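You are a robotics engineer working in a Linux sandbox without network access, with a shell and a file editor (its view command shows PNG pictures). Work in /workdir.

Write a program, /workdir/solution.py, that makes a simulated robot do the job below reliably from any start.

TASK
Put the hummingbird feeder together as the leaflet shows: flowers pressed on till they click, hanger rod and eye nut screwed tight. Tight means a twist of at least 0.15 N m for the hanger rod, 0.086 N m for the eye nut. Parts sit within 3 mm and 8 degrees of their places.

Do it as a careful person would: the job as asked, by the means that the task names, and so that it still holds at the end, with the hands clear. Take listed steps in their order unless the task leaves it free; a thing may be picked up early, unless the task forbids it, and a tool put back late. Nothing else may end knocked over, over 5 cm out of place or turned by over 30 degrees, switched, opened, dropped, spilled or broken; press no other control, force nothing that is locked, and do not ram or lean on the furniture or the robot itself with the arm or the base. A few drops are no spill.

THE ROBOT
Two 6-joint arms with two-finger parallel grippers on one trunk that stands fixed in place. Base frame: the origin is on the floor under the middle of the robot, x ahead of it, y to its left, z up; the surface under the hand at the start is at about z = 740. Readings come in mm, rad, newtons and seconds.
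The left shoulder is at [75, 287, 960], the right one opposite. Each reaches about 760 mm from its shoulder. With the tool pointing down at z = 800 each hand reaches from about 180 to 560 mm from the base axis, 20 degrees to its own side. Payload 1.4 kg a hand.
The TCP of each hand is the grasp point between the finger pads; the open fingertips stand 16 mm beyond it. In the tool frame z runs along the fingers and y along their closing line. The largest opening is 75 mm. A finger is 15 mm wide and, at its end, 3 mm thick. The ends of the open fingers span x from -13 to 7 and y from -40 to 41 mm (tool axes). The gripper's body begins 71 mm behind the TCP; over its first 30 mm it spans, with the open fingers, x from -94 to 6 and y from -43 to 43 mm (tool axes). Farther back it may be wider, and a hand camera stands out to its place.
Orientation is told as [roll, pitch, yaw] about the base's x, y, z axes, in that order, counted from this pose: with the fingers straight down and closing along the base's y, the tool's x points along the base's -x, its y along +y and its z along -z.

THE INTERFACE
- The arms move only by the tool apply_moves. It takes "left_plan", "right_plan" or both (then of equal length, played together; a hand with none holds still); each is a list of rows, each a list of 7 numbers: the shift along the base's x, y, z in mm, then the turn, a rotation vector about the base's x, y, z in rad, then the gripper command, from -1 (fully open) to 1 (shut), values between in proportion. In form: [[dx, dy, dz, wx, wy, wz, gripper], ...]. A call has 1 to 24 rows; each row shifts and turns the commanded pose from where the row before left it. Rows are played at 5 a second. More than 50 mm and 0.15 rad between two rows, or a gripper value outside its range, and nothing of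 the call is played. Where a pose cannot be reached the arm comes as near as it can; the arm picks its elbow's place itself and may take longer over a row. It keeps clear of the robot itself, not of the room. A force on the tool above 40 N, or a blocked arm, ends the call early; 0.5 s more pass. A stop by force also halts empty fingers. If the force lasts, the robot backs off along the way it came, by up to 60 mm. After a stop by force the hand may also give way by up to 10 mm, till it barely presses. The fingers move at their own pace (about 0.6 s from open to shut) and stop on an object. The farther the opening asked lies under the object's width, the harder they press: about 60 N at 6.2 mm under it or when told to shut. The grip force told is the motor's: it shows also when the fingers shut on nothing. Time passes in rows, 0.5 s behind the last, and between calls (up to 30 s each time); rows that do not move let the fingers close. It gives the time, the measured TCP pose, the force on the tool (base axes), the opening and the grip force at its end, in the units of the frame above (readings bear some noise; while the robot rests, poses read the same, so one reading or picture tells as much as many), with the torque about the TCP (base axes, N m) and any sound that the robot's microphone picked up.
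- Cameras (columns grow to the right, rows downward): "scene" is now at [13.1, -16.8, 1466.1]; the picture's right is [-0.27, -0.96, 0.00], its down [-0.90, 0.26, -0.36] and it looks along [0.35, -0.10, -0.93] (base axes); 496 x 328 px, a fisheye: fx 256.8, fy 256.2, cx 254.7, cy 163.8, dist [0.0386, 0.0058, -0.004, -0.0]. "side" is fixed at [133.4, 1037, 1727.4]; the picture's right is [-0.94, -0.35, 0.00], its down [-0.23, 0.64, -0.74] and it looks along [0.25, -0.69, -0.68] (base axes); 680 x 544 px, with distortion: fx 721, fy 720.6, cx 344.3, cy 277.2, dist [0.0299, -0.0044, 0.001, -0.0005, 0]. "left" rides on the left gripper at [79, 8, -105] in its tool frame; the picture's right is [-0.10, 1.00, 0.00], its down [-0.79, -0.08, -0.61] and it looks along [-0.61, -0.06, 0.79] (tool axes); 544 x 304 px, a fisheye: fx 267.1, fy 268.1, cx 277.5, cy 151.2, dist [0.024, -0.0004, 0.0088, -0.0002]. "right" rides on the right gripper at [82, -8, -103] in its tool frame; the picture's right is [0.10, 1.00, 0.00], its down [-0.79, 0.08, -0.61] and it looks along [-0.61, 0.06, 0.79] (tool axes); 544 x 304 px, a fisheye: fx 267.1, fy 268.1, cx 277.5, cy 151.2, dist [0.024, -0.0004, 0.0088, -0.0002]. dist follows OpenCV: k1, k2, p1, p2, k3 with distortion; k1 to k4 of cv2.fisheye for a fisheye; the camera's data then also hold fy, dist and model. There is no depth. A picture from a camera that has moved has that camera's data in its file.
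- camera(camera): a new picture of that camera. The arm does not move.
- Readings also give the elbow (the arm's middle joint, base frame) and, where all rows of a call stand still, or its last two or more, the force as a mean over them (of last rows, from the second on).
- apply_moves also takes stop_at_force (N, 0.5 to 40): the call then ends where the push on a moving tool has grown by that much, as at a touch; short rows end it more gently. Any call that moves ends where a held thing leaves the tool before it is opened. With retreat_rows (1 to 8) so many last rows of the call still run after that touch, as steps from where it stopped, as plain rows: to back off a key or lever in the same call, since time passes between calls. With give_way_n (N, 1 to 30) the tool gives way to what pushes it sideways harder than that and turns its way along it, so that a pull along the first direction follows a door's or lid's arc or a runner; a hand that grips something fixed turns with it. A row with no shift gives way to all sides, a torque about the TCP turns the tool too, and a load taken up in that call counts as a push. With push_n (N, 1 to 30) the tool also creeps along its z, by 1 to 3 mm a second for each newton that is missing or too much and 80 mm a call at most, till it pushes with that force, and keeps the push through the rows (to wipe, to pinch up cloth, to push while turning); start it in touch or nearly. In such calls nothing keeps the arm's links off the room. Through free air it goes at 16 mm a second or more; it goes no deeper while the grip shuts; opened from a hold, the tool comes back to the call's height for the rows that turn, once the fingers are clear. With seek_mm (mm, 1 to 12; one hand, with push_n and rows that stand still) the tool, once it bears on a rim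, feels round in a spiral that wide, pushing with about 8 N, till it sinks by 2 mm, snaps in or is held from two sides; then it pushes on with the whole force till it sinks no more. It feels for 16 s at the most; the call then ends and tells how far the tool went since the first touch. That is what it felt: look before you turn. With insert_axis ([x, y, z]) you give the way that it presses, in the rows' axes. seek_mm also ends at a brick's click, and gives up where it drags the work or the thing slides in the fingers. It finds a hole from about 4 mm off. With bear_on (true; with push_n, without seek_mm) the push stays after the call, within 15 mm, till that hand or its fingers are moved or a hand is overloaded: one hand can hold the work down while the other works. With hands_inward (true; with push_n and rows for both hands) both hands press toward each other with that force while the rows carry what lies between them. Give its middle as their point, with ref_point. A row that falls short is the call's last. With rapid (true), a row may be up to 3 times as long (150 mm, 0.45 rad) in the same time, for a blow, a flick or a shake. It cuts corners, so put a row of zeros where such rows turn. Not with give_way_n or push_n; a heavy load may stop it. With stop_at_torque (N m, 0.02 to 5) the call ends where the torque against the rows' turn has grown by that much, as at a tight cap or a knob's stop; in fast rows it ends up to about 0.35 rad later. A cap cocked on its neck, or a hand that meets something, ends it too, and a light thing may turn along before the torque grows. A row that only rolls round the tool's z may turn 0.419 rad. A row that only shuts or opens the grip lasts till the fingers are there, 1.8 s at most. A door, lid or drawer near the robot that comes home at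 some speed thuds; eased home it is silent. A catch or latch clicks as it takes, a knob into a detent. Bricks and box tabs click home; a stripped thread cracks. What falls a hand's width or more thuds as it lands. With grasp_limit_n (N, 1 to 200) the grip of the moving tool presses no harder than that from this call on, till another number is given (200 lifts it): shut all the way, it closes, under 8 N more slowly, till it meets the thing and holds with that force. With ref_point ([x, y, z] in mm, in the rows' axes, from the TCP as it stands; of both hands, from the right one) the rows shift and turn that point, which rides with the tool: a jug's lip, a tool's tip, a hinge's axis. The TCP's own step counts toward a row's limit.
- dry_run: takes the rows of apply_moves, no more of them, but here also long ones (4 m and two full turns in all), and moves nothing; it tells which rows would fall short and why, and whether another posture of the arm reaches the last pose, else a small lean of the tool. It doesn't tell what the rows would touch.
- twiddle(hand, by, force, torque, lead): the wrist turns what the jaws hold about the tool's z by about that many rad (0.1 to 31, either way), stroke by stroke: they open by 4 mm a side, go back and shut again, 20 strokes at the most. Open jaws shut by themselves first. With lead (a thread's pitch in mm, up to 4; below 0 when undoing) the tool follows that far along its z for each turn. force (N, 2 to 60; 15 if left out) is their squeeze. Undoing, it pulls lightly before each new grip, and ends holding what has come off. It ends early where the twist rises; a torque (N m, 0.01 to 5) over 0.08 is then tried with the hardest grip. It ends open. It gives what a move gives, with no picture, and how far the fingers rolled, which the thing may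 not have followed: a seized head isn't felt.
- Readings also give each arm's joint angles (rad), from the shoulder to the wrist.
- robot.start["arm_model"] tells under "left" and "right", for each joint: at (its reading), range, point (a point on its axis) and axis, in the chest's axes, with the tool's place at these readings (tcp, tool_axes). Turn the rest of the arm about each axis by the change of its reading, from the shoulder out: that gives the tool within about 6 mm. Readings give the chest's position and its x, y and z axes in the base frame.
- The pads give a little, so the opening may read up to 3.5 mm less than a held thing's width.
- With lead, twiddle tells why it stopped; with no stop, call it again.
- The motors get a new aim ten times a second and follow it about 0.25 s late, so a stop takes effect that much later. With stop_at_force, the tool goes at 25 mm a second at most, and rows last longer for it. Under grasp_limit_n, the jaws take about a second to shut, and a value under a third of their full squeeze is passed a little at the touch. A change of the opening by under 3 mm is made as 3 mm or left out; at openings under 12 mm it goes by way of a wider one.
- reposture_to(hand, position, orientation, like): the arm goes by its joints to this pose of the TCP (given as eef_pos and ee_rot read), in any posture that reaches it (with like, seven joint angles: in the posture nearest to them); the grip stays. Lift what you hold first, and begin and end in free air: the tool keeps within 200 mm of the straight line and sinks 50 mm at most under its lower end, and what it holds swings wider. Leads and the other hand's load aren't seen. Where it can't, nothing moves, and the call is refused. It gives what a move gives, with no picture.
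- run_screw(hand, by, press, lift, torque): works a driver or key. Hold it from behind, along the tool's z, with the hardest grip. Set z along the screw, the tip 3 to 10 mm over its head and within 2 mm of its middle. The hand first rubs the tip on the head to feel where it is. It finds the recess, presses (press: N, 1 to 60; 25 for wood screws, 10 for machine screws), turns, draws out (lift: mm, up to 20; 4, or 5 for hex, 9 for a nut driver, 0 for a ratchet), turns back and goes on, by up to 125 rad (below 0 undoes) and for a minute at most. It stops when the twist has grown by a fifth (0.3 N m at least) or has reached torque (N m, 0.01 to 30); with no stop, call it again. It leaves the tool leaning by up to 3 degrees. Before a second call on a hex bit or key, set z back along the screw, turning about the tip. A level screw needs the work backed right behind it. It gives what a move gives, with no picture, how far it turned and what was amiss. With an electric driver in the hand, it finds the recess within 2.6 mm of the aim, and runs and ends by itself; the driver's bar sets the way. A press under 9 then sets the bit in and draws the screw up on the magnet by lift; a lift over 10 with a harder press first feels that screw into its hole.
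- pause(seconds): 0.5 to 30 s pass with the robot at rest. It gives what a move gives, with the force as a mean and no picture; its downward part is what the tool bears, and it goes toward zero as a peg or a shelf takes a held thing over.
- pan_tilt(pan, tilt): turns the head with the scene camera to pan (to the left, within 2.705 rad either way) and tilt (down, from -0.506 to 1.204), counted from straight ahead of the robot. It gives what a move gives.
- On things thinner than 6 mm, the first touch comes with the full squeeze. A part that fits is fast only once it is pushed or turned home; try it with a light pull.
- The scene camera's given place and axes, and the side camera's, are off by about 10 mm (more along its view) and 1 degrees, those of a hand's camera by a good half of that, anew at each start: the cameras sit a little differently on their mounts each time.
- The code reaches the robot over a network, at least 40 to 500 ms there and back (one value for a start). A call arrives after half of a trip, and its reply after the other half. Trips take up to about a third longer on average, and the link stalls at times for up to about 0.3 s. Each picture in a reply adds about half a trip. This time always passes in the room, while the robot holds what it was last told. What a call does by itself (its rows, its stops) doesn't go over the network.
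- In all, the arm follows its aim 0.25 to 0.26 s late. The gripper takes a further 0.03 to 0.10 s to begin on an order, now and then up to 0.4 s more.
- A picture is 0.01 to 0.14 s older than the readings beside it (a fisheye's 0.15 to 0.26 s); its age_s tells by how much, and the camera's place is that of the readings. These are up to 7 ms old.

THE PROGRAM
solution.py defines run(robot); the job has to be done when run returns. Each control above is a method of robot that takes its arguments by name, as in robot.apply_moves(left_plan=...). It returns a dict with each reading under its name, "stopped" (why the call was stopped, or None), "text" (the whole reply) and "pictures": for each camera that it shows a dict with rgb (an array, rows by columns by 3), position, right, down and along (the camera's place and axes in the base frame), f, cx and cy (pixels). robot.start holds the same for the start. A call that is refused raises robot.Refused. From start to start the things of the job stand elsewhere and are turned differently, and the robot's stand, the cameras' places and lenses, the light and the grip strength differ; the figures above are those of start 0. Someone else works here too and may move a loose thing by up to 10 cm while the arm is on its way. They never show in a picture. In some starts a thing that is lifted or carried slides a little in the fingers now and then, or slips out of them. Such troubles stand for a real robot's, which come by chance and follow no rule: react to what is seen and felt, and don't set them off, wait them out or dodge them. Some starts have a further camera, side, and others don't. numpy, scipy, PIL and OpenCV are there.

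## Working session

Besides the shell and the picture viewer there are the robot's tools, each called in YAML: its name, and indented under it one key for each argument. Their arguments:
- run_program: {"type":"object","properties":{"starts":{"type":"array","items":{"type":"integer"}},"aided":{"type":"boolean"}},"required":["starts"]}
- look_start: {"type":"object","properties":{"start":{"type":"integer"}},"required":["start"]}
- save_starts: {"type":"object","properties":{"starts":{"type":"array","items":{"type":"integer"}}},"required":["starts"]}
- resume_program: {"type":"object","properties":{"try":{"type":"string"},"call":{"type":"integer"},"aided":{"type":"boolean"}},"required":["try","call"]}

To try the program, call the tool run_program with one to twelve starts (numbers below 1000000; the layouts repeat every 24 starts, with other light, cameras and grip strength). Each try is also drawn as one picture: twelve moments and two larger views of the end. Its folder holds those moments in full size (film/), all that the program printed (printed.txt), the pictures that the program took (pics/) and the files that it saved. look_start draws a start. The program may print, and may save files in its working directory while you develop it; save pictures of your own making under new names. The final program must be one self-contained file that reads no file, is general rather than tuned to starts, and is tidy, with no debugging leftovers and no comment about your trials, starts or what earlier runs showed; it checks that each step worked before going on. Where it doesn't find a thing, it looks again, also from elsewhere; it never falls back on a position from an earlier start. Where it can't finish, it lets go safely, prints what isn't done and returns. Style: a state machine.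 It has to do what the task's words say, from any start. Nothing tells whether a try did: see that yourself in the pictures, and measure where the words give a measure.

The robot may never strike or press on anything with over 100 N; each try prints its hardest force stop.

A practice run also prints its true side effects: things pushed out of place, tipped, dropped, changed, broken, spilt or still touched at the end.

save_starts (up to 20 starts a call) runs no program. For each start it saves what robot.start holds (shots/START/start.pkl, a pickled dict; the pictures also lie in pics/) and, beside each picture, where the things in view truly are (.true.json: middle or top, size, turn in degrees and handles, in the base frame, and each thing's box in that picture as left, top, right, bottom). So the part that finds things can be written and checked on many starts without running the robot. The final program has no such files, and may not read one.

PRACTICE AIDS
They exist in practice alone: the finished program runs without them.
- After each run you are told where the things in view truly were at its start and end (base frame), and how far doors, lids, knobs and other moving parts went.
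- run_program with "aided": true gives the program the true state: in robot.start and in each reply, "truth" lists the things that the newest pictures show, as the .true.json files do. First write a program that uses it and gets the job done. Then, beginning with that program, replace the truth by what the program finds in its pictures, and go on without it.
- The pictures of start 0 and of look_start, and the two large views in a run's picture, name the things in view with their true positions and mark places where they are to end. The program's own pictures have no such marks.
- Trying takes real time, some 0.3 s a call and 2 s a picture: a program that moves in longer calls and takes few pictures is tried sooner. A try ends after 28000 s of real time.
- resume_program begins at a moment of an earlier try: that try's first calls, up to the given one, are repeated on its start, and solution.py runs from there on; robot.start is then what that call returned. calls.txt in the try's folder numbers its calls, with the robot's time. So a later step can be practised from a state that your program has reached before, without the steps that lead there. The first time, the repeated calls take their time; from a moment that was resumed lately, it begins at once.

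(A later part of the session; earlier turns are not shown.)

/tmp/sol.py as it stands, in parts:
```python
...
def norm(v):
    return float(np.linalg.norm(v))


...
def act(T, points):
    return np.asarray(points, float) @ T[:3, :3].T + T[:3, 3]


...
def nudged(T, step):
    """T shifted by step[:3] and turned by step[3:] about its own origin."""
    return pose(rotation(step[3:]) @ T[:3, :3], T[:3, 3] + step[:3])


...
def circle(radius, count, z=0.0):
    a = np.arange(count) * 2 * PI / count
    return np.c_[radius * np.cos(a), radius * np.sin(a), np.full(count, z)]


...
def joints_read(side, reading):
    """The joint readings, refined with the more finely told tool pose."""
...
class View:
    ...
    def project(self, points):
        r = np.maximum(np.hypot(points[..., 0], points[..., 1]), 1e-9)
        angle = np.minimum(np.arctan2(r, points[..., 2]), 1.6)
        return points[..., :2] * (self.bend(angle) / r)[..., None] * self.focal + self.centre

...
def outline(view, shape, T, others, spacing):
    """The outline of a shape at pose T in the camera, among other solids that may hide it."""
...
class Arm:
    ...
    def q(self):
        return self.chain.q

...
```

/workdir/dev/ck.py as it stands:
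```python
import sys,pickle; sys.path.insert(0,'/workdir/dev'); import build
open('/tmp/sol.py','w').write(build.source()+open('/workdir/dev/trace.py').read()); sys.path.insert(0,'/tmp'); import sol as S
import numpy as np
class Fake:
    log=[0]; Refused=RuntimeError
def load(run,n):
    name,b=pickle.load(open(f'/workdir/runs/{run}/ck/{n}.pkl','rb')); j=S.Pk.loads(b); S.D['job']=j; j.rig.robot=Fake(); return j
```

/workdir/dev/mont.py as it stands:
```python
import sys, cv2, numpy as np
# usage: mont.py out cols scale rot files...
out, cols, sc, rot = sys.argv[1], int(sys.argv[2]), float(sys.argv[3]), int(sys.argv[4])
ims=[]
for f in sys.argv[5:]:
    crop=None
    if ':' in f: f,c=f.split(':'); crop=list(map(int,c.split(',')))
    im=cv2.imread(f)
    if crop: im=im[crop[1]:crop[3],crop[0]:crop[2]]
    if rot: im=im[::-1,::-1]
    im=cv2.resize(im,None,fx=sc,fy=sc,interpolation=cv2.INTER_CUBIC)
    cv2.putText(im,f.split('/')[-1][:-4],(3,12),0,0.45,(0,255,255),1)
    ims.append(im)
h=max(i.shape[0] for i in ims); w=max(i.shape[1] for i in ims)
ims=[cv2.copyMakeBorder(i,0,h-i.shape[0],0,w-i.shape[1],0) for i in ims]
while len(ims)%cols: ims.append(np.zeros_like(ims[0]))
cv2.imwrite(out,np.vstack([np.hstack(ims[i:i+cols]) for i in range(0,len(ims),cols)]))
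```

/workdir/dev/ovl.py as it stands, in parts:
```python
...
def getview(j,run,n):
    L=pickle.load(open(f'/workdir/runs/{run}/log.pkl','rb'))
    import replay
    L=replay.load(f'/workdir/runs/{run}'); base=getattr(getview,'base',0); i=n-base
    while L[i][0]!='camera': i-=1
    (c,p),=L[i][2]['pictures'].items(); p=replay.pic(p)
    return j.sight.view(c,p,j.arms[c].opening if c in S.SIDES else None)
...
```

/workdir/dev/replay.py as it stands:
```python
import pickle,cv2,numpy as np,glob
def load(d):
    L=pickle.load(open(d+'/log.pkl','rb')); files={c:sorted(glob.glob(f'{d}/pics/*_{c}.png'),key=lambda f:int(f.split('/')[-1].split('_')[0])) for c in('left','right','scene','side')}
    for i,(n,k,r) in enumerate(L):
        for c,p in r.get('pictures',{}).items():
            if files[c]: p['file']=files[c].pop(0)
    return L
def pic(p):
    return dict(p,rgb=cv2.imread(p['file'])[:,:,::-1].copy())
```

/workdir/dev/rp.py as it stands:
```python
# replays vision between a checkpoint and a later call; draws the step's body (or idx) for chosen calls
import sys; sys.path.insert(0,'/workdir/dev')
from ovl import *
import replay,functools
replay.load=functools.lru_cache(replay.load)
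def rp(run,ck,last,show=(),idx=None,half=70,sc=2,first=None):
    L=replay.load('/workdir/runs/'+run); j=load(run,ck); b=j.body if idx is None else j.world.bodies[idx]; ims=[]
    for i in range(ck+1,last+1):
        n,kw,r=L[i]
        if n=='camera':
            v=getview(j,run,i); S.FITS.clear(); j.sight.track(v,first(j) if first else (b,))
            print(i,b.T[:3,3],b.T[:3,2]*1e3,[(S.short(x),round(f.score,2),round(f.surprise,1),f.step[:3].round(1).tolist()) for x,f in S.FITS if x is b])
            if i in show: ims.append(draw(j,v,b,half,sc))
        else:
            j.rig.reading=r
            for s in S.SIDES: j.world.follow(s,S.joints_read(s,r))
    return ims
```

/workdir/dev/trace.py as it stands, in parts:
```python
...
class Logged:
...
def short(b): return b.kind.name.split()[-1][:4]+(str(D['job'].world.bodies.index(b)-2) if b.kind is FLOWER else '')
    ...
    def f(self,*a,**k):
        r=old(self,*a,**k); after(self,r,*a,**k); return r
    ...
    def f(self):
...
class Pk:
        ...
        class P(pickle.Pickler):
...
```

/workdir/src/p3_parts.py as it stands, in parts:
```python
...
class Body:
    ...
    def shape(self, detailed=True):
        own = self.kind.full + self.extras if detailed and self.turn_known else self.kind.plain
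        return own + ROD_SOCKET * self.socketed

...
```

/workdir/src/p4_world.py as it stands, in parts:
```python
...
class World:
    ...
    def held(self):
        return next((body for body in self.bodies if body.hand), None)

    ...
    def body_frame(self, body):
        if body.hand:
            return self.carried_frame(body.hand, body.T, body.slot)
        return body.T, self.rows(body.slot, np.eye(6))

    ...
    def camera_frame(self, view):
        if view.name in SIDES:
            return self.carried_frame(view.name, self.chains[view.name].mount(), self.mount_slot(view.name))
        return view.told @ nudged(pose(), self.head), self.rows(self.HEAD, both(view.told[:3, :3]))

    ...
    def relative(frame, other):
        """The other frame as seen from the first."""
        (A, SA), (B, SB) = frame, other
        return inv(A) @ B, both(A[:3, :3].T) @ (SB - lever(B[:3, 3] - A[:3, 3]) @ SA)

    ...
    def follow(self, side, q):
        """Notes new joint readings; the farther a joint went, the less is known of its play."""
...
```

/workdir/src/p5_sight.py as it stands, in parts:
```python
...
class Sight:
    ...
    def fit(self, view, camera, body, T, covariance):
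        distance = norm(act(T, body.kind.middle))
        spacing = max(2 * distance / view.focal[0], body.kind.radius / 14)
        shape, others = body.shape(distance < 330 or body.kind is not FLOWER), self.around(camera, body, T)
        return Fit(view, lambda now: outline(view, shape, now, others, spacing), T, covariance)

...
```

```bash
cd /workdir && ls runs/019_start9 && cat > /tmp/t1.py <<'EOF'
import sys,os; sys.path.insert(0,'/workdir/dev')
from ck import *
for s in (4,7,9,10,11,12,13,19):
    n=min(int(f[:-4]) for f in os.listdir(f'/workdir/runs/019_start{s}/ck'))
    j=load(f'019_start{s}',n)
    print(s,n,[(S.short(b),b.T[:2,3].round().tolist(),'lost' if b.lost else '') for b in j.world.bodies if not b.sure or b.lost])
EOF
python /tmp/t1.py; head -16 runs/019_start11/trace.txt; rm -f /tmp/m.png; python dev/mont.py /tmp/m.png 2 1.3 0 runs/019_start11/pics/005_scene.png runs/019_start11/pics/007_scene.png
```

```text
calls.txt
ck
film
film.png
log.pkl
pics
printed.txt
solution.py
trace.txt
4 31 [('flow1', [541.0, -96.0], ''), ('flow2', [630.0, -80.0], ''), ('flow3', [618.0, -25.0], ''), ('flow4', [348.0, -230.0], ''), ('rod', [562.0, 235.0], ''), ('moat', [398.0, -441.0], ''), ('nut', [616.0, 415.0], '')]
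7 31 [('flow1', [348.0, -270.0], ''), ('flow2', [272.0, -184.0], ''), ('flow3', [506.0, -331.0], ''), ('flow4', [563.0, 18.0], ''), ('rod', [702.0, 373.0], ''), ('guar', [556.0, 509.0], ''), ('nut', [607.0, 114.0], '')]
9 31 [('flow1', [292.0, -184.0], ''), ('flow3', [660.0, -67.0], ''), ('flow5', [655.0, -252.0], ''), ('rod', [694.0, 390.0], ''), ('guar', [428.0, 485.0], ''), ('moat', [338.0, -283.0], ''), ('nut', [735.0, 292.0], '')]
10 31 [('ring', [536.0, 302.0], ''), ('flow1', [571.0, -86.0], ''), ('flow3', [356.0, -207.0], ''), ('flow4', [480.0, -401.0], ''), ('rod', [766.0, 401.0], ''), ('guar', [390.0, 522.0], ''), ('moat', [642.0, 70.0], ''), ('nut', [563.0, 452.0], '')]
11 31 [('ring', [560.0, 110.0], ''), ('cove', [613.0, -85.0], ''), ('flow1', [710.0, -257.0], ''), ('flow2', [559.0, -391.0], ''), ('flow3', [504.0, -429.0], ''), ('flow4', [603.0, -290.0], ''), ('rod', [690.0, 301.0], ''), ('guar', [381.0, 329.0], ''), ('moat', [430.0, -540.0], ''), ('nut', [763.0, 228.0], '')]
12 31 [('flow1', [298.0, 6.0], ''), ('flow2', [558.0, -373.0], ''), ('flow4', [564.0, 11.0], ''), ('flow5', [402.0, -399.0], ''), ('rod', [616.0, 506.0], ''), ('guar', [429.0, 526.0], ''), ('moat', [660.0, -121.0], ''), ('nut', [705.0, 320.0], '')]
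13 31 [('flow1', [434.0, -527.0], ''), ('flow2', [668.0, -283.0], ''), ('flow3', [526.0, -413.0], ''), ('flow4', [651.0, -440.0], ''), ('flow5', [373.0, -378.0], ''), ('rod', [599.0, 354.0], ''), ('moat', [514.0, -338.0], ''), ('nut', [592.0, -65.0], '')]
   0 SURVEY  t=0
   4   look scene 4.3s  +12   
   6   look scene 0.1s  +10   
   8   fingers 19.0 18.9 0.0 
  10   fingers 75.0 75.0 0.1 
  12   look right 0.1s  +6   
  14   look right 0.1s  +9   
  16   look right 0.1s  +4   
  18   look right 0.1s  +5   
  21   fingers 19.0 18.6 0.0 
  23   fingers 75.0 75.0 0.2 
  25   look left 0.1s  +4   
  27   look left 0.3s  +5   
  29   look left 0.1s  +3   
  31   look left 0.1s  +6   
  31   site [300.   0.]Traceback (most recent call last):
  File "/tmp/t1.py", line 6, in <module>
    print(s,n,[(S.short(b),b.T[:2,3].round().tolist(),'lost' if b.lost else '') for b in j.world.bodies if not b.sure or b.lost])
                           ~~~^^^^^^
TypeError: 'NoneType' object is not subscriptable
```

View /tmp/m.png

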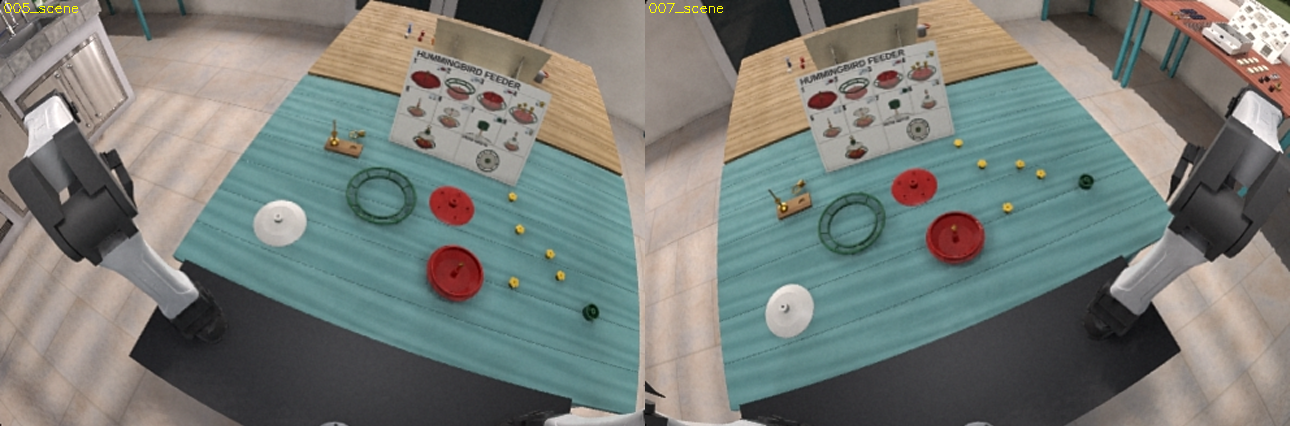

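```bash
cd /workdir && sed -n 17,100p runs/019_start11/trace.txt | cut -c1-150 | grep -v "glide\|settled\|fingers"; head -16 runs/019_start19/trace.txt | cut -c1-100
```

```text
  31 PICK dish t=53 right rest 0 hold [ 0.  0. 62.] lean 0.00 cant 0.00 cost 0.0
  34   look right 0.3s dish:0.01/84/0.9 +7   
  36   look right 0.3s dish:0.82/71/1.5 +6   
  39   look right 0.1s dish:0.77/75/0.8 +6   
  41   look right 0.2s dish:0.79/76/0.5 +6   
  47   look right 0.1s dish:0.86/52/0.4 +6  inhand [ 6.4 -0.1 60.5] [-101.4    1.8 -994.8] 
  47 SET_DOWN dish t=82
  47   berth [300.   0.] [ 0.6  0.8 -9.9]
  49   look right 0.1s dish:0.89/64/0.4 +3  inhand [ 6.4 -0.1 60.5] [-101.3    2.4 -994.9] 
  56   look right 0.1s dish:0.83/80/0.7 +3   
  56 PICK ring t=98 left rest None hold [-85.3 -35.3  15.4] lean 0.00 cant 0.00 cost 0.5
  62   look left 0.1s ring:0.90/253/5.3 +3   
  65   look left 0.1s ring:0.89/251/3.6 +2   
  67   look left 0.1s ring:0.90/224/1.2 +2   
  75   look left 0.1s ring:0.92/226/1.0 +2  inhand [-5.6 92.4 22.5] [   -0.3    -2.3 -1000. ] 
  75 FIT ring t=130
  77   look left 0.1s ring:0.90/225/0.2 dish:0.89/82/1.7 +2  inhand [-5.5 92.3 22.3] [   -0.7    -0.8 -1000. ] rel 1.04 -0.06 h 86.23 tilt 4 -0
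  80   look left 0.2s ring:0.87/222/0.1 dish:0.78/101/1.0 +2  inhand [-5.5 92.3 22.3] [   -0.7    -0.5 -1000. ] rel 0.40 -0.25 h 41.44 tilt 1 1
  82   dip rel -1.94 2.99 h 28.94 tilt 16 -25 [-1.2, 0.6, 0.9]
  83 LEAVE ring t=147
  86   look left 0.1s ring:0.81/220/0.9 dish:0.75/79/2.7 +2   rel -2.00 2.07 h 24.17 tilt 3 -0
  86 PICK cove t=152 right rest 0 hold [ 0.  0. 16.] lean 0.50 cant 0.00 cost 0.8
  92   look right 0.1s cove:0.86/71/1.6 +4   
  95   look right 0.1s cove:0.84/77/0.8 +4   
  97   look right 0.1s cove:0.79/77/0.6 +4   
 103   look right 0.1s cove:0.68/78/0.4 +4  inhand [ 7.6 -0.  23.5] [-479.1    4.8 -877.7] 
 103 SET_DOWN cove t=182
 103   berth [ 470 -160] [ 4.5  1.7 -8.8]
 105   look right 0.4s cove:0.54/79/0.3 +7  inhand [ 7.7  0.  23.6] [-481.9    2.7 -876.2] 
 112   look right 0.1s cove:0.71/70/1.1 +8   
 112 PICK cove t=198 right rest None hold [ 0.  0. 16.] lean 0.00 cant 0.00 cost 0.0
 114   look right 0.1s cove:0.92/64/0.8 +4   
 117   look right 0.1s cove:0.92/71/0.9 +4   
 119   look right 0.1s cove:0.91/74/0.8 +4   
 126   look right 0.1s cove:0.91/72/0.3 +5  inhand [-0.2  0.2 24.9] [   6.8   -7.8 -999.9] 
 126 FIT cove t=218
 128   look right 0.1s cove:0.83/54/0.2 ring:0.95/165/0.9 dish:0.82/72/0.6 +3  inhand [-0.2  0.2 24.9] [   7.5   -7.6 -999.9] 
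 131   look right 0.1s ring:0.83/84/0.6 cove:0.85/54/0.1 +2  inhand [-0.2  0.2 24.9] [   7.    -7.9 -999.9] rel -0.08 -0.49 h 76.92 tilt 2 3
 135   dip rel -0.68 -1.01 h 68.47 tilt 11 12 [0.4, -0.1, 0.1]
 136 LEAVE cove t=237
 139   look right 0.1s ring:0.85/166/1.6 dish:0.54/20/0.6 cove:0.89/57/0.5 +3   rel -0.33 -0.55 h 35.99 tilt -3 -3
 139 PICK flow5 t=241 right rest None hold [ 0.   0.  17.5] lean 0.00 cant 0.00 cost 0.0
 142   look right 0.1s flow5:0.80/76/1.5 +6   
 145   look right 0.1s flow5:0.79/83/1.5 +3   
 147   look right 0.1s flow5:0.80/96/0.8 +2   
 152   look right 0.1s flow5:0.80/49/0.8 +5  inhand [-0.7 -0.  24.7] [  25.4   -5.  -999.7] 
 152 FIT flow5 t=259
 155   look right 0.2s cove:0.87/34/0.8 flow5:0.78/49/1.0 +5  inhand [-0.6  0.  24.7] [  30.    -1.9 -999.5] rel 1.41 -2.39 h 28.93 tilt -3 9
 158   look right 0.2s cove:0.89/39/1.0 flow5:0.82/49/0.4 +5  inhand [-0.6 -0.  24.6] [  31.4    0.4 -999.5] rel 1.02 -0.36 h 21.19 tilt -4 2
 164   dip rel -1.15 -1.13 h 9.46 tilt 12 27 [-3.9, -2.7, 1.6]
   0 SURVEY  t=0
   4   look scene 3.2s  +10 lost flow5,moat  
   6   look scene 0.3s  +9 lost moat  
   8   fingers 19.0 19.5 0.1 
  10   fingers 75.0 75.0 0.1 
  12   look right 0.4s  +6 lost moat  
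  14   look right 0.4s  +5 lost moat  
  16   look right 0.2s  +2 lost moat  
  18   look right 0.2s  +4 lost moat  
  21   fingers 19.0 19.2 0.0 
  23   fingers 75.0 74.7 0.0 
  25   look left 0.2s  +3 lost moat  
  27   look left 0.1s  +3 lost moat  
  29   look left 0.1s  +4 lost moat  
  31   look left 0.2s  +4 lost moat  
  31   site [300. -40.]
```

```bash
cd /workdir && cat >> dev/ck.py <<'EOF'
_load=load
def load(run,n):
    j=_load(run,n)
    for b in j.world.bodies: b.__dict__.setdefault('extras',[])
    return j
EOF
cat > /tmp/t1.py <<'EOF'
import sys,os; sys.path.insert(0,'/workdir/dev')
from ck import *
for n in sorted(int(f[:-4]) for f in os.listdir(f'/workdir/runs/019_start11/ck'))[:14]:
    j=load(f'019_start11',n)
    print(n,[(b.T[:2,3].round().tolist(),'L'*b.lost+'S'*b.sure) for b in j.world.bodies[3:8]],np.round(j.sight.disproved).tolist())
EOF
python /tmp/t1.py
```

```text
31 [([710.0, -257.0], ''), ([559.0, -391.0], ''), ([504.0, -429.0], ''), ([603.0, -290.0], ''), ([437.0, -290.0], 'S')] []
47 [([710.0, -258.0], ''), ([559.0, -391.0], ''), ([505.0, -429.0], ''), ([603.0, -290.0], 'S'), ([437.0, -290.0], 'S')] []
56 [([710.0, -257.0], ''), ([560.0, -391.0], ''), ([505.0, -429.0], ''), ([603.0, -289.0], 'S'), ([438.0, -290.0], 'S')] []
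75 [([710.0, -258.0], ''), ([559.0, -391.0], ''), ([504.0, -429.0], ''), ([603.0, -289.0], 'S'), ([437.0, -290.0], 'S')] []
83 [([710.0, -257.0], ''), ([559.0, -391.0], ''), ([504.0, -429.0], ''), ([603.0, -289.0], 'S'), ([437.0, -290.0], 'S')] []
86 [([710.0, -258.0], ''), ([559.0, -391.0], ''), ([504.0, -429.0], ''), ([603.0, -289.0], 'S'), ([437.0, -290.0], 'S')] []
103 [([710.0, -257.0], 'S'), ([559.0, -391.0], ''), ([505.0, -429.0], ''), ([603.0, -289.0], 'S'), ([437.0, -290.0], 'S')] []
112 [([709.0, -258.0], 'S'), ([559.0, -391.0], ''), ([504.0, -429.0], ''), ([602.0, -289.0], 'S'), ([436.0, -290.0], 'S')] []
126 [([709.0, -258.0], 'S'), ([558.0, -391.0], 'S'), ([504.0, -429.0], ''), ([602.0, -289.0], 'S'), ([436.0, -290.0], 'S')] []
136 [([709.0, -258.0], 'S'), ([558.0, -391.0], 'S'), ([504.0, -429.0], ''), ([602.0, -290.0], 'S'), ([436.0, -290.0], 'S')] []
139 [([709.0, -258.0], 'S'), ([558.0, -391.0], 'S'), ([504.0, -429.0], ''), ([602.0, -289.0], 'S'), ([436.0, -290.0], 'S')] []
152 [([709.0, -258.0], 'S'), ([558.0, -391.0], 'S'), ([503.0, -429.0], 'S'), ([602.0, -289.0], 'S'), ([-1.0, -0.0], 'S')] []
165 [([709.0, -258.0], 'S'), ([558.0, -391.0], 'S'), ([503.0, -429.0], 'S'), ([602.0, -289.0], 'S'), ([-1.0, -0.0], 'S')] []
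167 [([709.0, -258.0], 'S'), ([558.0, -391.0], 'S'), ([503.0, -429.0], 'S'), ([602.0, -289.0], 'S'), ([-1.0, -0.0], 'S')] []
```

```bash
cd /workdir && cat > /tmp/t1.py <<'EOF'
import sys,os; sys.path.insert(0,'/workdir/dev')
from ck import *
for n in sorted(int(f[:-4]) for f in os.listdir(f'/workdir/runs/019_start11/ck'))[13:18]:
    j=load(f'019_start11',n)
    print(n,[(b.T[:2,3].round().tolist(),'L'*b.lost+'S'*b.sure) for b in j.world.bodies[3:8]],np.round(j.sight.disproved).tolist(), j.body.T[:3,3])
EOF
python /tmp/t1.py; sed -n 100,118p runs/019_start11/trace.txt | cut -c1-150
```

```text
167 [([709.0, -258.0], 'S'), ([558.0, -391.0], 'S'), ([503.0, -429.0], 'S'), ([602.0, -289.0], 'S'), ([-1.0, -0.0], 'S')] [] [-0.6 -0.  24.6]
170 [([709.0, -258.0], 'S'), ([558.0, -391.0], 'S'), ([503.0, -429.0], 'S'), ([602.0, -289.0], 'S'), ([301.0, 43.0], 'S')] [] [301.3  43.5 783.8]
173 [([705.0, -247.0], 'S'), ([555.0, -386.0], 'S'), ([501.0, -425.0], 'S'), ([185.0, -318.0], ''), ([301.0, 44.0], 'S')] [] [ 185.4 -318.   740. ]
176 [([710.0, -257.0], 'S'), ([559.0, -390.0], 'S'), ([504.0, -428.0], 'S'), ([187.0, -318.0], ''), ([301.0, 44.0], 'S')] [] [ 186.6 -318.4  740. ]
179 [([708.0, -257.0], 'S'), ([559.0, -390.0], 'S'), ([504.0, -428.0], 'S'), ([185.0, -319.0], ''), ([301.0, 44.0], 'S')] [] [ 185.4 -318.9  740. ]
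 165   glide [-0.4 -0.6 -1.9] rel -0.68 -0.43 h 9.39 tilt -1 -3 [3.7, 4.1, 1.2]
 165 PRESS flow5 t=282
 166    !! ['heard: snap'] None
 166   push 10 rel 0.02 -1.22 h 6.97 tilt -5 -1 [2.9, 3.0, 9.8]
 167 LEAVE flow5 t=285
 168   fingers 40.0 39.6 0.1 rel -0.40 -0.68 h 7.82 tilt -2 -4
 170   look right 0.2s cove:0.87/44/1.4 flow5:0.76/73/1.0 +5   rel -0.48 -0.05 h 7.67 tilt 1 4
 170 PICK flow4 t=289 right rest None hold [ 0.   0.  17.5] lean 0.00 cant 0.00 cost 2.4
 173   look right 0.5s flow4:0.16/73/3.9 +4   
 173 TROUBLE Trouble('no hand can get at the flower')
 173 RECOVER flow4 t=297
 176   look right 0.1s  +3   
 176 TROUBLE Trouble('no hand can get at the flower')
 176 RECOVER flow4 t=306
 179   look right 0.1s  +2   
 179 TROUBLE Trouble('no hand can get at the flower')
 179 RECOVER flow4 t=312
 182   look right 0.1s  +1   
 182 TROUBLE Trouble('no hand can get at the flower')
```

```bash
cd /workdir && grep -n "PICK rod" -A8 runs/019_start4/trace.txt | cut -c1-160 | head -30; cat > /tmp/t1.py <<'EOF'
import sys,os; sys.path.insert(0,'/workdir/dev')
from ck import *
np.set_printoptions(precision=3,suppress=True)
L=pickle.load(open('/workdir/runs/019_start11/log.pkl','rb'))
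for i in range(169,177):
    n,kw,r=L[i]; print(i,n,r['t'],S.joints_read('right',r),r['right_joint angles'],r['right_eef_pos'],r['right_force'],r['right_moment'], [p.get('age_s') for p in r['pictures'].values()])
j=load('019_start11',173); c=j.arms['right'].chain; print(c.x[c.ZERO],j.arms['right'].aim,c.q)
print(L[172][1]['right_plan'][-5:]); print(L[172][2]['text'])
EOF
python /tmp/t1.py; rm -f /tmp/m.png; python dev/mont.py /tmp/m.png 1 1.6 0 runs/019_start11/pics/17[34]_right.png
```

```text
211: 313 PICK rod t=508 left rest None hold [ 0.   0.  50.7] lean 0.00 cant 0.00 cost 0.5
212- 317   look left 0.1s rod:0.10/115/3.2 +1   
213- 319   look left 0.1s rod:0.87/114/2.1 +1   
214- 321   look left 0.0s rod:0.86/126/3.1 +1   
215- 324   look left 0.1s rod:0.05/202/1.8 +2   
216- 325   glide [ -5.9  -2.4 -16. ]  [5.0, 0.7, 4.5]
217- 326   look left 0.1s rod:0.83/183/2.7 +3   
218- 334   settled [ -6.2   1.  -15.2  16.9  17.   13.4] 
219- 335   fingers 0.0 5.0 36.7 
--
225: 339 PICK rod t=552 left rest None hold [ 0.   0.  50.7] lean 0.00 cant 0.00 cost 0.6
226- 342   look left 0.1s rod:0.06/116/1.2 +1   
227- 345   look left 0.0s rod:0.83/140/2.3 +1   
228- 347   look left 0.1s rod:0.86/128/1.4 +2   
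229- 350   look left 0.1s rod:0.80/227/6.0 +1   
230- 351   glide [3.3 1.1 8.7]  [6.8, -2.4, -0.3]
231- 352   look left 0.0s rod:0.82/217/2.6 +1   
232- 357   settled [ 0.8 -0.8  1.3 -4.9 -9.2 -3.1] 
233- 358   fingers 0.0 18.7 35.0 
169 apply_moves 289.2 [0.848 0.802 1.236 1.165 1.547 0.93 ] [0.848, 0.801, 0.0, 1.236, 1.166, 1.548, 0.93] [304.9, 36.7, 849.4] [-1.0, 0.8, -2.6] [0.01, -0.04, -0.07] []Traceback (most recent call last):
  File "/tmp/t1.py", line 6, in <module>
    n,kw,r=L[i]; print(i,n,r['t'],S.joints_read('right',r),r['right_joint angles'],r['right_eef_pos'],r['right_force'],r['right_moment'], [p.get('age_s') for p in r['pictures'].values()])
                           ~^^^^^
KeyError: 't'
[ WARN:0@0.008] global loadsave.cpp:275 findDecoder imread_('runs/019_start11/pics/17[34]_right.png'): can't open/read file: check file path/integrity
Traceback (most recent call last):
  File "/workdir/dev/mont.py", line 11, in <module>
    im=cv2.resize(im,None,fx=sc,fy=sc,interpolation=cv2.INTER_CUBIC)
cv2.error: OpenCV(4.12.0) /io/opencv/modules/imgproc/src/resize.cpp:4208: error: (-215:Assertion failed) !ssize.empty() in function 'resize'
```

View /tmp/m.png

```text
The path /tmp/m.png does not exist. Please provide a valid path.
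```

```bash
cd /workdir && cat > /tmp/t1.py <<'EOF'
import sys,os; sys.path.insert(0,'/workdir/dev')
from ck import *
np.set_printoptions(precision=3,suppress=True)
L=pickle.load(open('/workdir/runs/019_start11/log.pkl','rb'))
for i in range(169,177):
    n,kw,r=L[i]
    if 't' in r: print(i,n,r['t'],S.joints_read('right',r),r['right_eef_pos'],r['right_force'],r['right_moment'])
    else: print(i,n,{k:(p.get('age_s'),p['position']) for k,p in r['pictures'].items()})
j=load('019_start11',173); c=j.arms['right'].chain; print(c.x[c.ZERO],j.arms['right'].aim,c.q)
print(L[172][1]['right_plan'][-5:]); print(L[172][2]['text'])
EOF
python /tmp/t1.py; ls runs/019_start11/pics | grep "^17"; rm -f /tmp/m.png; python dev/mont.py /tmp/m.png 1 1.6 0 $(ls runs/019_start11/pics/17[3-6]_right.png | head -1)
```

```text
169 apply_moves 289.2 [0.848 0.802 1.236 1.165 1.547 0.93 ] [304.9, 36.7, 849.4] [-1.0, 0.8, -2.6] [0.01, -0.04, -0.07]
170 camera {'right': (0.174, array([231.9,  39.2, 958.2]))}
171 apply_moves 293.4 [ 0.466  1.062  0.817  1.313  1.566 -0.496] [472.3, -115.2, 833.2] [-7.7, -4.0, -0.7] [0.05, 0.01, -0.06]
172 apply_moves 297.2 [ 0.084  1.349  0.36   1.475  1.585 -1.933] [595.5, -298.7, 803.4] [-3.6, 0.0, 0.8] [0.03, -0.01, -0.01]
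173 camera {'right': (0.198, array([ 640.7, -365. ,  906.8]))}
174 apply_moves 301.1 [ 0.085  1.35   0.363  1.478  1.585 -1.936] [594.1, -297.9, 802.3] [2.4, 0.2, -0.4] [0.02, 0.04, -0.02]
175 apply_moves 305.8 [ 0.088  1.077  0.733  1.389  1.586 -1.936] [568.6, -298.8, 845.4] [8.0, 0.0, -0.6] [0.03, 0.05, 0.03]
176 camera {'right': (0.198, array([ 615.7, -364.3,  948.4]))}
[ 0.007  0.014 -0.001 -0.044 -0.019 -0.067] [ 0.08   1.371  0.356  1.478  1.596 -1.946] [ 0.084  1.349  0.36   1.475  1.585 -1.933]
[[7.0, -14.8, -2.7, 0.006, 0.002, 0.085, -0.067], [4.4, -10.2, -1.9, 0.004, 0.002, 0.06, -0.067], [2.4, -6.0, -1.1, 0.002, 0.002, 0.035, -0.067], [0.9, -2.4, -0.4, 0.001, -0.0, 0.014, -0.067], [0.0, 0.0, -0.0, -0.0, -0.0, -0.0, -0.067]]
t: 297.2
left_eef_pos: [161.2, 527.5, 1001.1]
left_ee_rot: [0.0, -0.005, 1.15]
left_force: [1.9, 2.8, 2.1]
left_moment: [0.01, -0.06, 0.05]
left_gripper_width: 21.0
left_gripper_force: 0.0
left_joint angles: [-1.152, 0.077, 0.0, 1.66, 1.4, 1.571, -0.002]
left_elbow: [76.1, 337.0, 1223.0]
right_eef_pos: [595.5, -298.7, 803.4]
right_ee_rot: [0.045, -0.002, 2.017]
right_force: [-3.6, 0.0, 0.8]
right_moment: [0.03, -0.01, -0.01]
right_gripper_width: 39.6
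right_gripper_force: 0.0
right_joint angles: [0.084, 1.349, 0.0, 0.36, 1.475, 1.585, -1.934]
right_elbow: [337.0, -276.9, 1018.0]
right joints allow a turn about the tool's z of: [0.0, 0.0]
chest position: [-0.1, -0.2, 960.0]
chest axes: [[1.0, 0.0, 0.0], [0.0, 1.0, 0.0], [0.0, 0.0, 1.0]]
head pan, tilt: [-0.401, 1.002]
171_right.json
171_right.png
175_right.json
175_right.png
177_right.json
177_right.png
```

View /tmp/m.png

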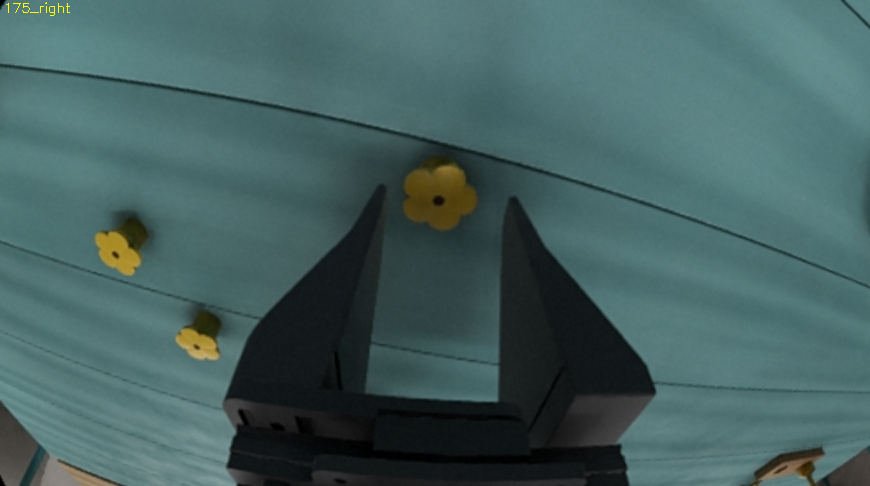

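```bash
cd /workdir && cat > /tmp/t1.py <<'EOF'
import sys,os; sys.path.insert(0,'/workdir/dev')
from rp import *
np.set_printoptions(precision=3,suppress=True)
def go(run,ck,call,idxs):
    L=replay.load('/workdir/runs/'+run); j=load(run,ck)
    for i in range(ck+1,call):
        if 't' in L[i][2]:
            j.rig.reading=L[i][2]
            for s in S.SIDES: j.world.follow(s,S.joints_read(s,L[i][2]))
    v=getview(j,run,call); cam=j.world.camera_frame(v); c=j.world.chains[v.name]
    print(run,'q',c.q,'zero',c.x[c.ZERO],'base',c.x[c.BASE]); im=np.uint8(v.rgb[:,:,::-1]).copy()
    for k in idxs:
        b=j.world.bodies[k]; T,H=j.world.relative(cam,j.world.body_frame(b)); C=H@j.world.P@H.T
        for extra in (0,5,12):
            f=j.sight.fit(v,cam[0],b,T,C+np.diag([extra**2]*3+[extra*1e-5]*3))
            print(k,extra,'%.2f'%f.score,'sd',np.sqrt(np.diag(C))[:3],'step in base',cam[0][:3,:3]@f.step[:3],cam[0][:3,:3]@f.step[3:])
        line=S.outline(v,b.shape(),T,[],1.5)
        for p in v.project(S.act(T,line.points)): cv2.circle(im,tuple(p.round().astype(int)),0,(0,0,255),-1)
    return im
ims=[go('019_start11',170,173,[6,4,5]),go('019_start4',313,317,[8,11])]
cv2.imwrite('/tmp/m.png',cv2.resize(np.hstack(ims),None,fx=1.3,fy=1.3))
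EOF
rm -f /tmp/m.png; python /tmp/t1.py
```

```text
019_start11 q [ 0.084  1.349  0.36   1.475  1.585 -1.933] zero [ 0.008  0.012 -0.002 -0.043 -0.02  -0.067] base [-5.931 -0.712  0.846 -0.001 -0.014  0.001]
6 0 0.03 sd [0.899 0.744 0.908] step in base [-0.576  0.648  0.573] [0.    0.001 0.001]
6 5 0.60 sd [0.899 0.744 0.908] step in base [-1.78   4.683 11.3  ] [0.009 0.008 0.   ]
6 12 0.60 sd [0.899 0.744 0.908] step in base [-1.515  4.308 12.335] [0.017 0.017 0.   ]
4 0 0.10 sd [0.938 0.735 0.915] step in base [-0.078  2.082 -0.744] [0.003 0.001 0.001]
4 5 0.60 sd [0.938 0.735 0.915] step in base [-1.131  6.877  6.367] [-0.002 -0.004  0.   ]
4 12 0.60 sd [0.938 0.735 0.915] step in base [-0.516  7.071  7.399] [-0.006 -0.008 -0.   ]
5 0 0.75 sd [0.934 0.782 0.911] step in base [-4.064  4.155  0.702] [ 0.003  0.008 -0.003]
5 5 0.78 sd [0.934 0.782 0.911] step in base [-0.453  6.031  4.742] [-0.002  0.002  0.   ]
5 12 0.77 sd [0.934 0.782 0.911] step in base [0.945 6.733 6.331] [-0.006  0.003  0.   ]
019_start4 q [0.101 1.078 0.542 1.431 1.644 1.401] zero [-0.039  0.014 -0.001  0.066 -0.079  0.055] base [ 8.639  9.545 -2.374  0.007 -0.012  0.003]
8 0 0.12 sd [1.269 1.012 1.073] step in base [1.326 2.039 0.52 ] [ 0.003 -0.003  0.001]
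8 5 0.84 sd [1.269 1.012 1.073] step in base [13.416  9.271  3.026] [ 0.005 -0.007  0.   ]
8 12 0.85 sd [1.269 1.012 1.073] step in base [13.459  9.344  3.281] [ 0.01  -0.009  0.   ]
11 0 0.22 sd [1.326 1.229 0.971] step in base [1.832 2.526 2.856] [ 0.006 -0.006  0.001]
11 5 0.90 sd [1.326 1.229 0.971] step in base [11.679 10.176  2.704] [ 0.002 -0.008  0.01 ]
11 12 0.90 sd [1.326 1.229 0.971] step in base [11.95  11.459  1.61 ] [ 0.005 -0.008  0.014]
```

View /tmp/m.png

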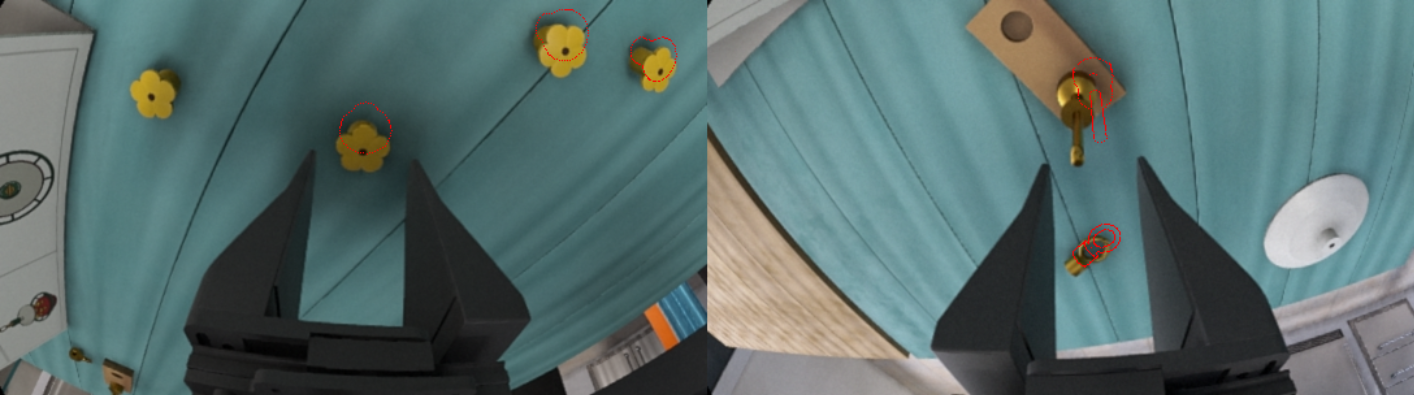

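```bash
cd /workdir && cat > dev/collect.py <<'EOF'
# collects measurements of untouched loose parts in hand pictures: (side,q,heading,idx,p_cam,info3,held)
import sys,os; sys.path.insert(0,'/workdir/dev')
from rp import *
def collect(run):
    L=replay.load('/workdir/runs/'+run); cks=sorted(int(f[:-4]) for f in os.listdir(f'/workdir/runs/{run}/ck'))
    j=load(run,cks[0]); out=[]; touched=set(); j0={k:b.T.copy() for k,b in enumerate(j.world.bodies) if b.T is not None}
    for i in range(1,min(len(L),620)):
        n,kw,r=L[i]
        if 't' in r:
            j.rig.reading=r
            for s in S.SIDES: j.world.follow(s,S.joints_read(s,r))
        elif n=='camera' and kw['camera']!='scene' and i>10:
            v=getview(j,run,i); cam=j.world.camera_frame(v); c=j.world.chains[v.name]
            for k,b in enumerate(j.world.bodies):
                if b.lost or b.hand or b.fitted or k in touched or k not in j0 or S.norm(b.T[:3,3]-j0[k][:3,3])>12 or k==0: continue
                T,H=j.world.relative(cam,j.world.body_frame(b)); d=S.norm(T[:3,3])
                if d>340 or not (abs(v.project(T[:3,3])-v.size/2)<v.size/2).all(): continue
                C=H@j.world.P@H.T+np.diag([25]*3+[1e-4]*3); f=j.sight.fit(v,cam[0],b,T,C)
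                if f.score<0.6 or f.count<20: continue
                Tn=S.nudged(T,f.step); f=j.sight.fit(v,cam[0],b,Tn,C)
                if f.score<0.6 or f.count<20: continue
                out.append((i,v.name,c.q.copy(),c.heading.copy(),k,S.nudged(Tn,f.step),f.info,j.world.held() is not None))
        if i in cks:
            j=load(run,i)
            for k,b in enumerate(j.world.bodies):
                if b.hand: touched.add(k)
                if k not in j0 and b.T is not None and not b.lost: j0[k]=b.T.copy()
    pickle.dump((out,j0,{s:c.x for s,c in j.world.chains.items()}),open(f'/tmp/meas_{run}.pkl','wb')); print(run,len(out),flush=True)
for r in sys.argv[1:]: collect(r)
EOF
cat dev/replay.py; (python dev/collect.py 019_start4 019_start7 019_start9 019_start10 & python dev/collect.py 019_start11 019_start12 019_start13 019_start19; wait) 2>&1 | tail
```

```text
import pickle,cv2,numpy as np,glob
def load(d):
    L=pickle.load(open(d+'/log.pkl','rb')); files={c:sorted(glob.glob(f'{d}/pics/*_{c}.png'),key=lambda f:int(f.split('/')[-1].split('_')[0])) for c in('left','right','scene','side')}
    for i,(n,k,r) in enumerate(L):
        for c,p in r.get('pictures',{}).items():
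            if files[c]: p['file']=files[c].pop(0)
    return L
def pic(p):
    return dict(p,rgb=cv2.imread(p['file'])[:,:,::-1].copy())
019_start11 48
019_start4 109
019_start12 30
019_start7 89
019_start13 95
019_start9 72
019_start19 89
019_start10 104
```

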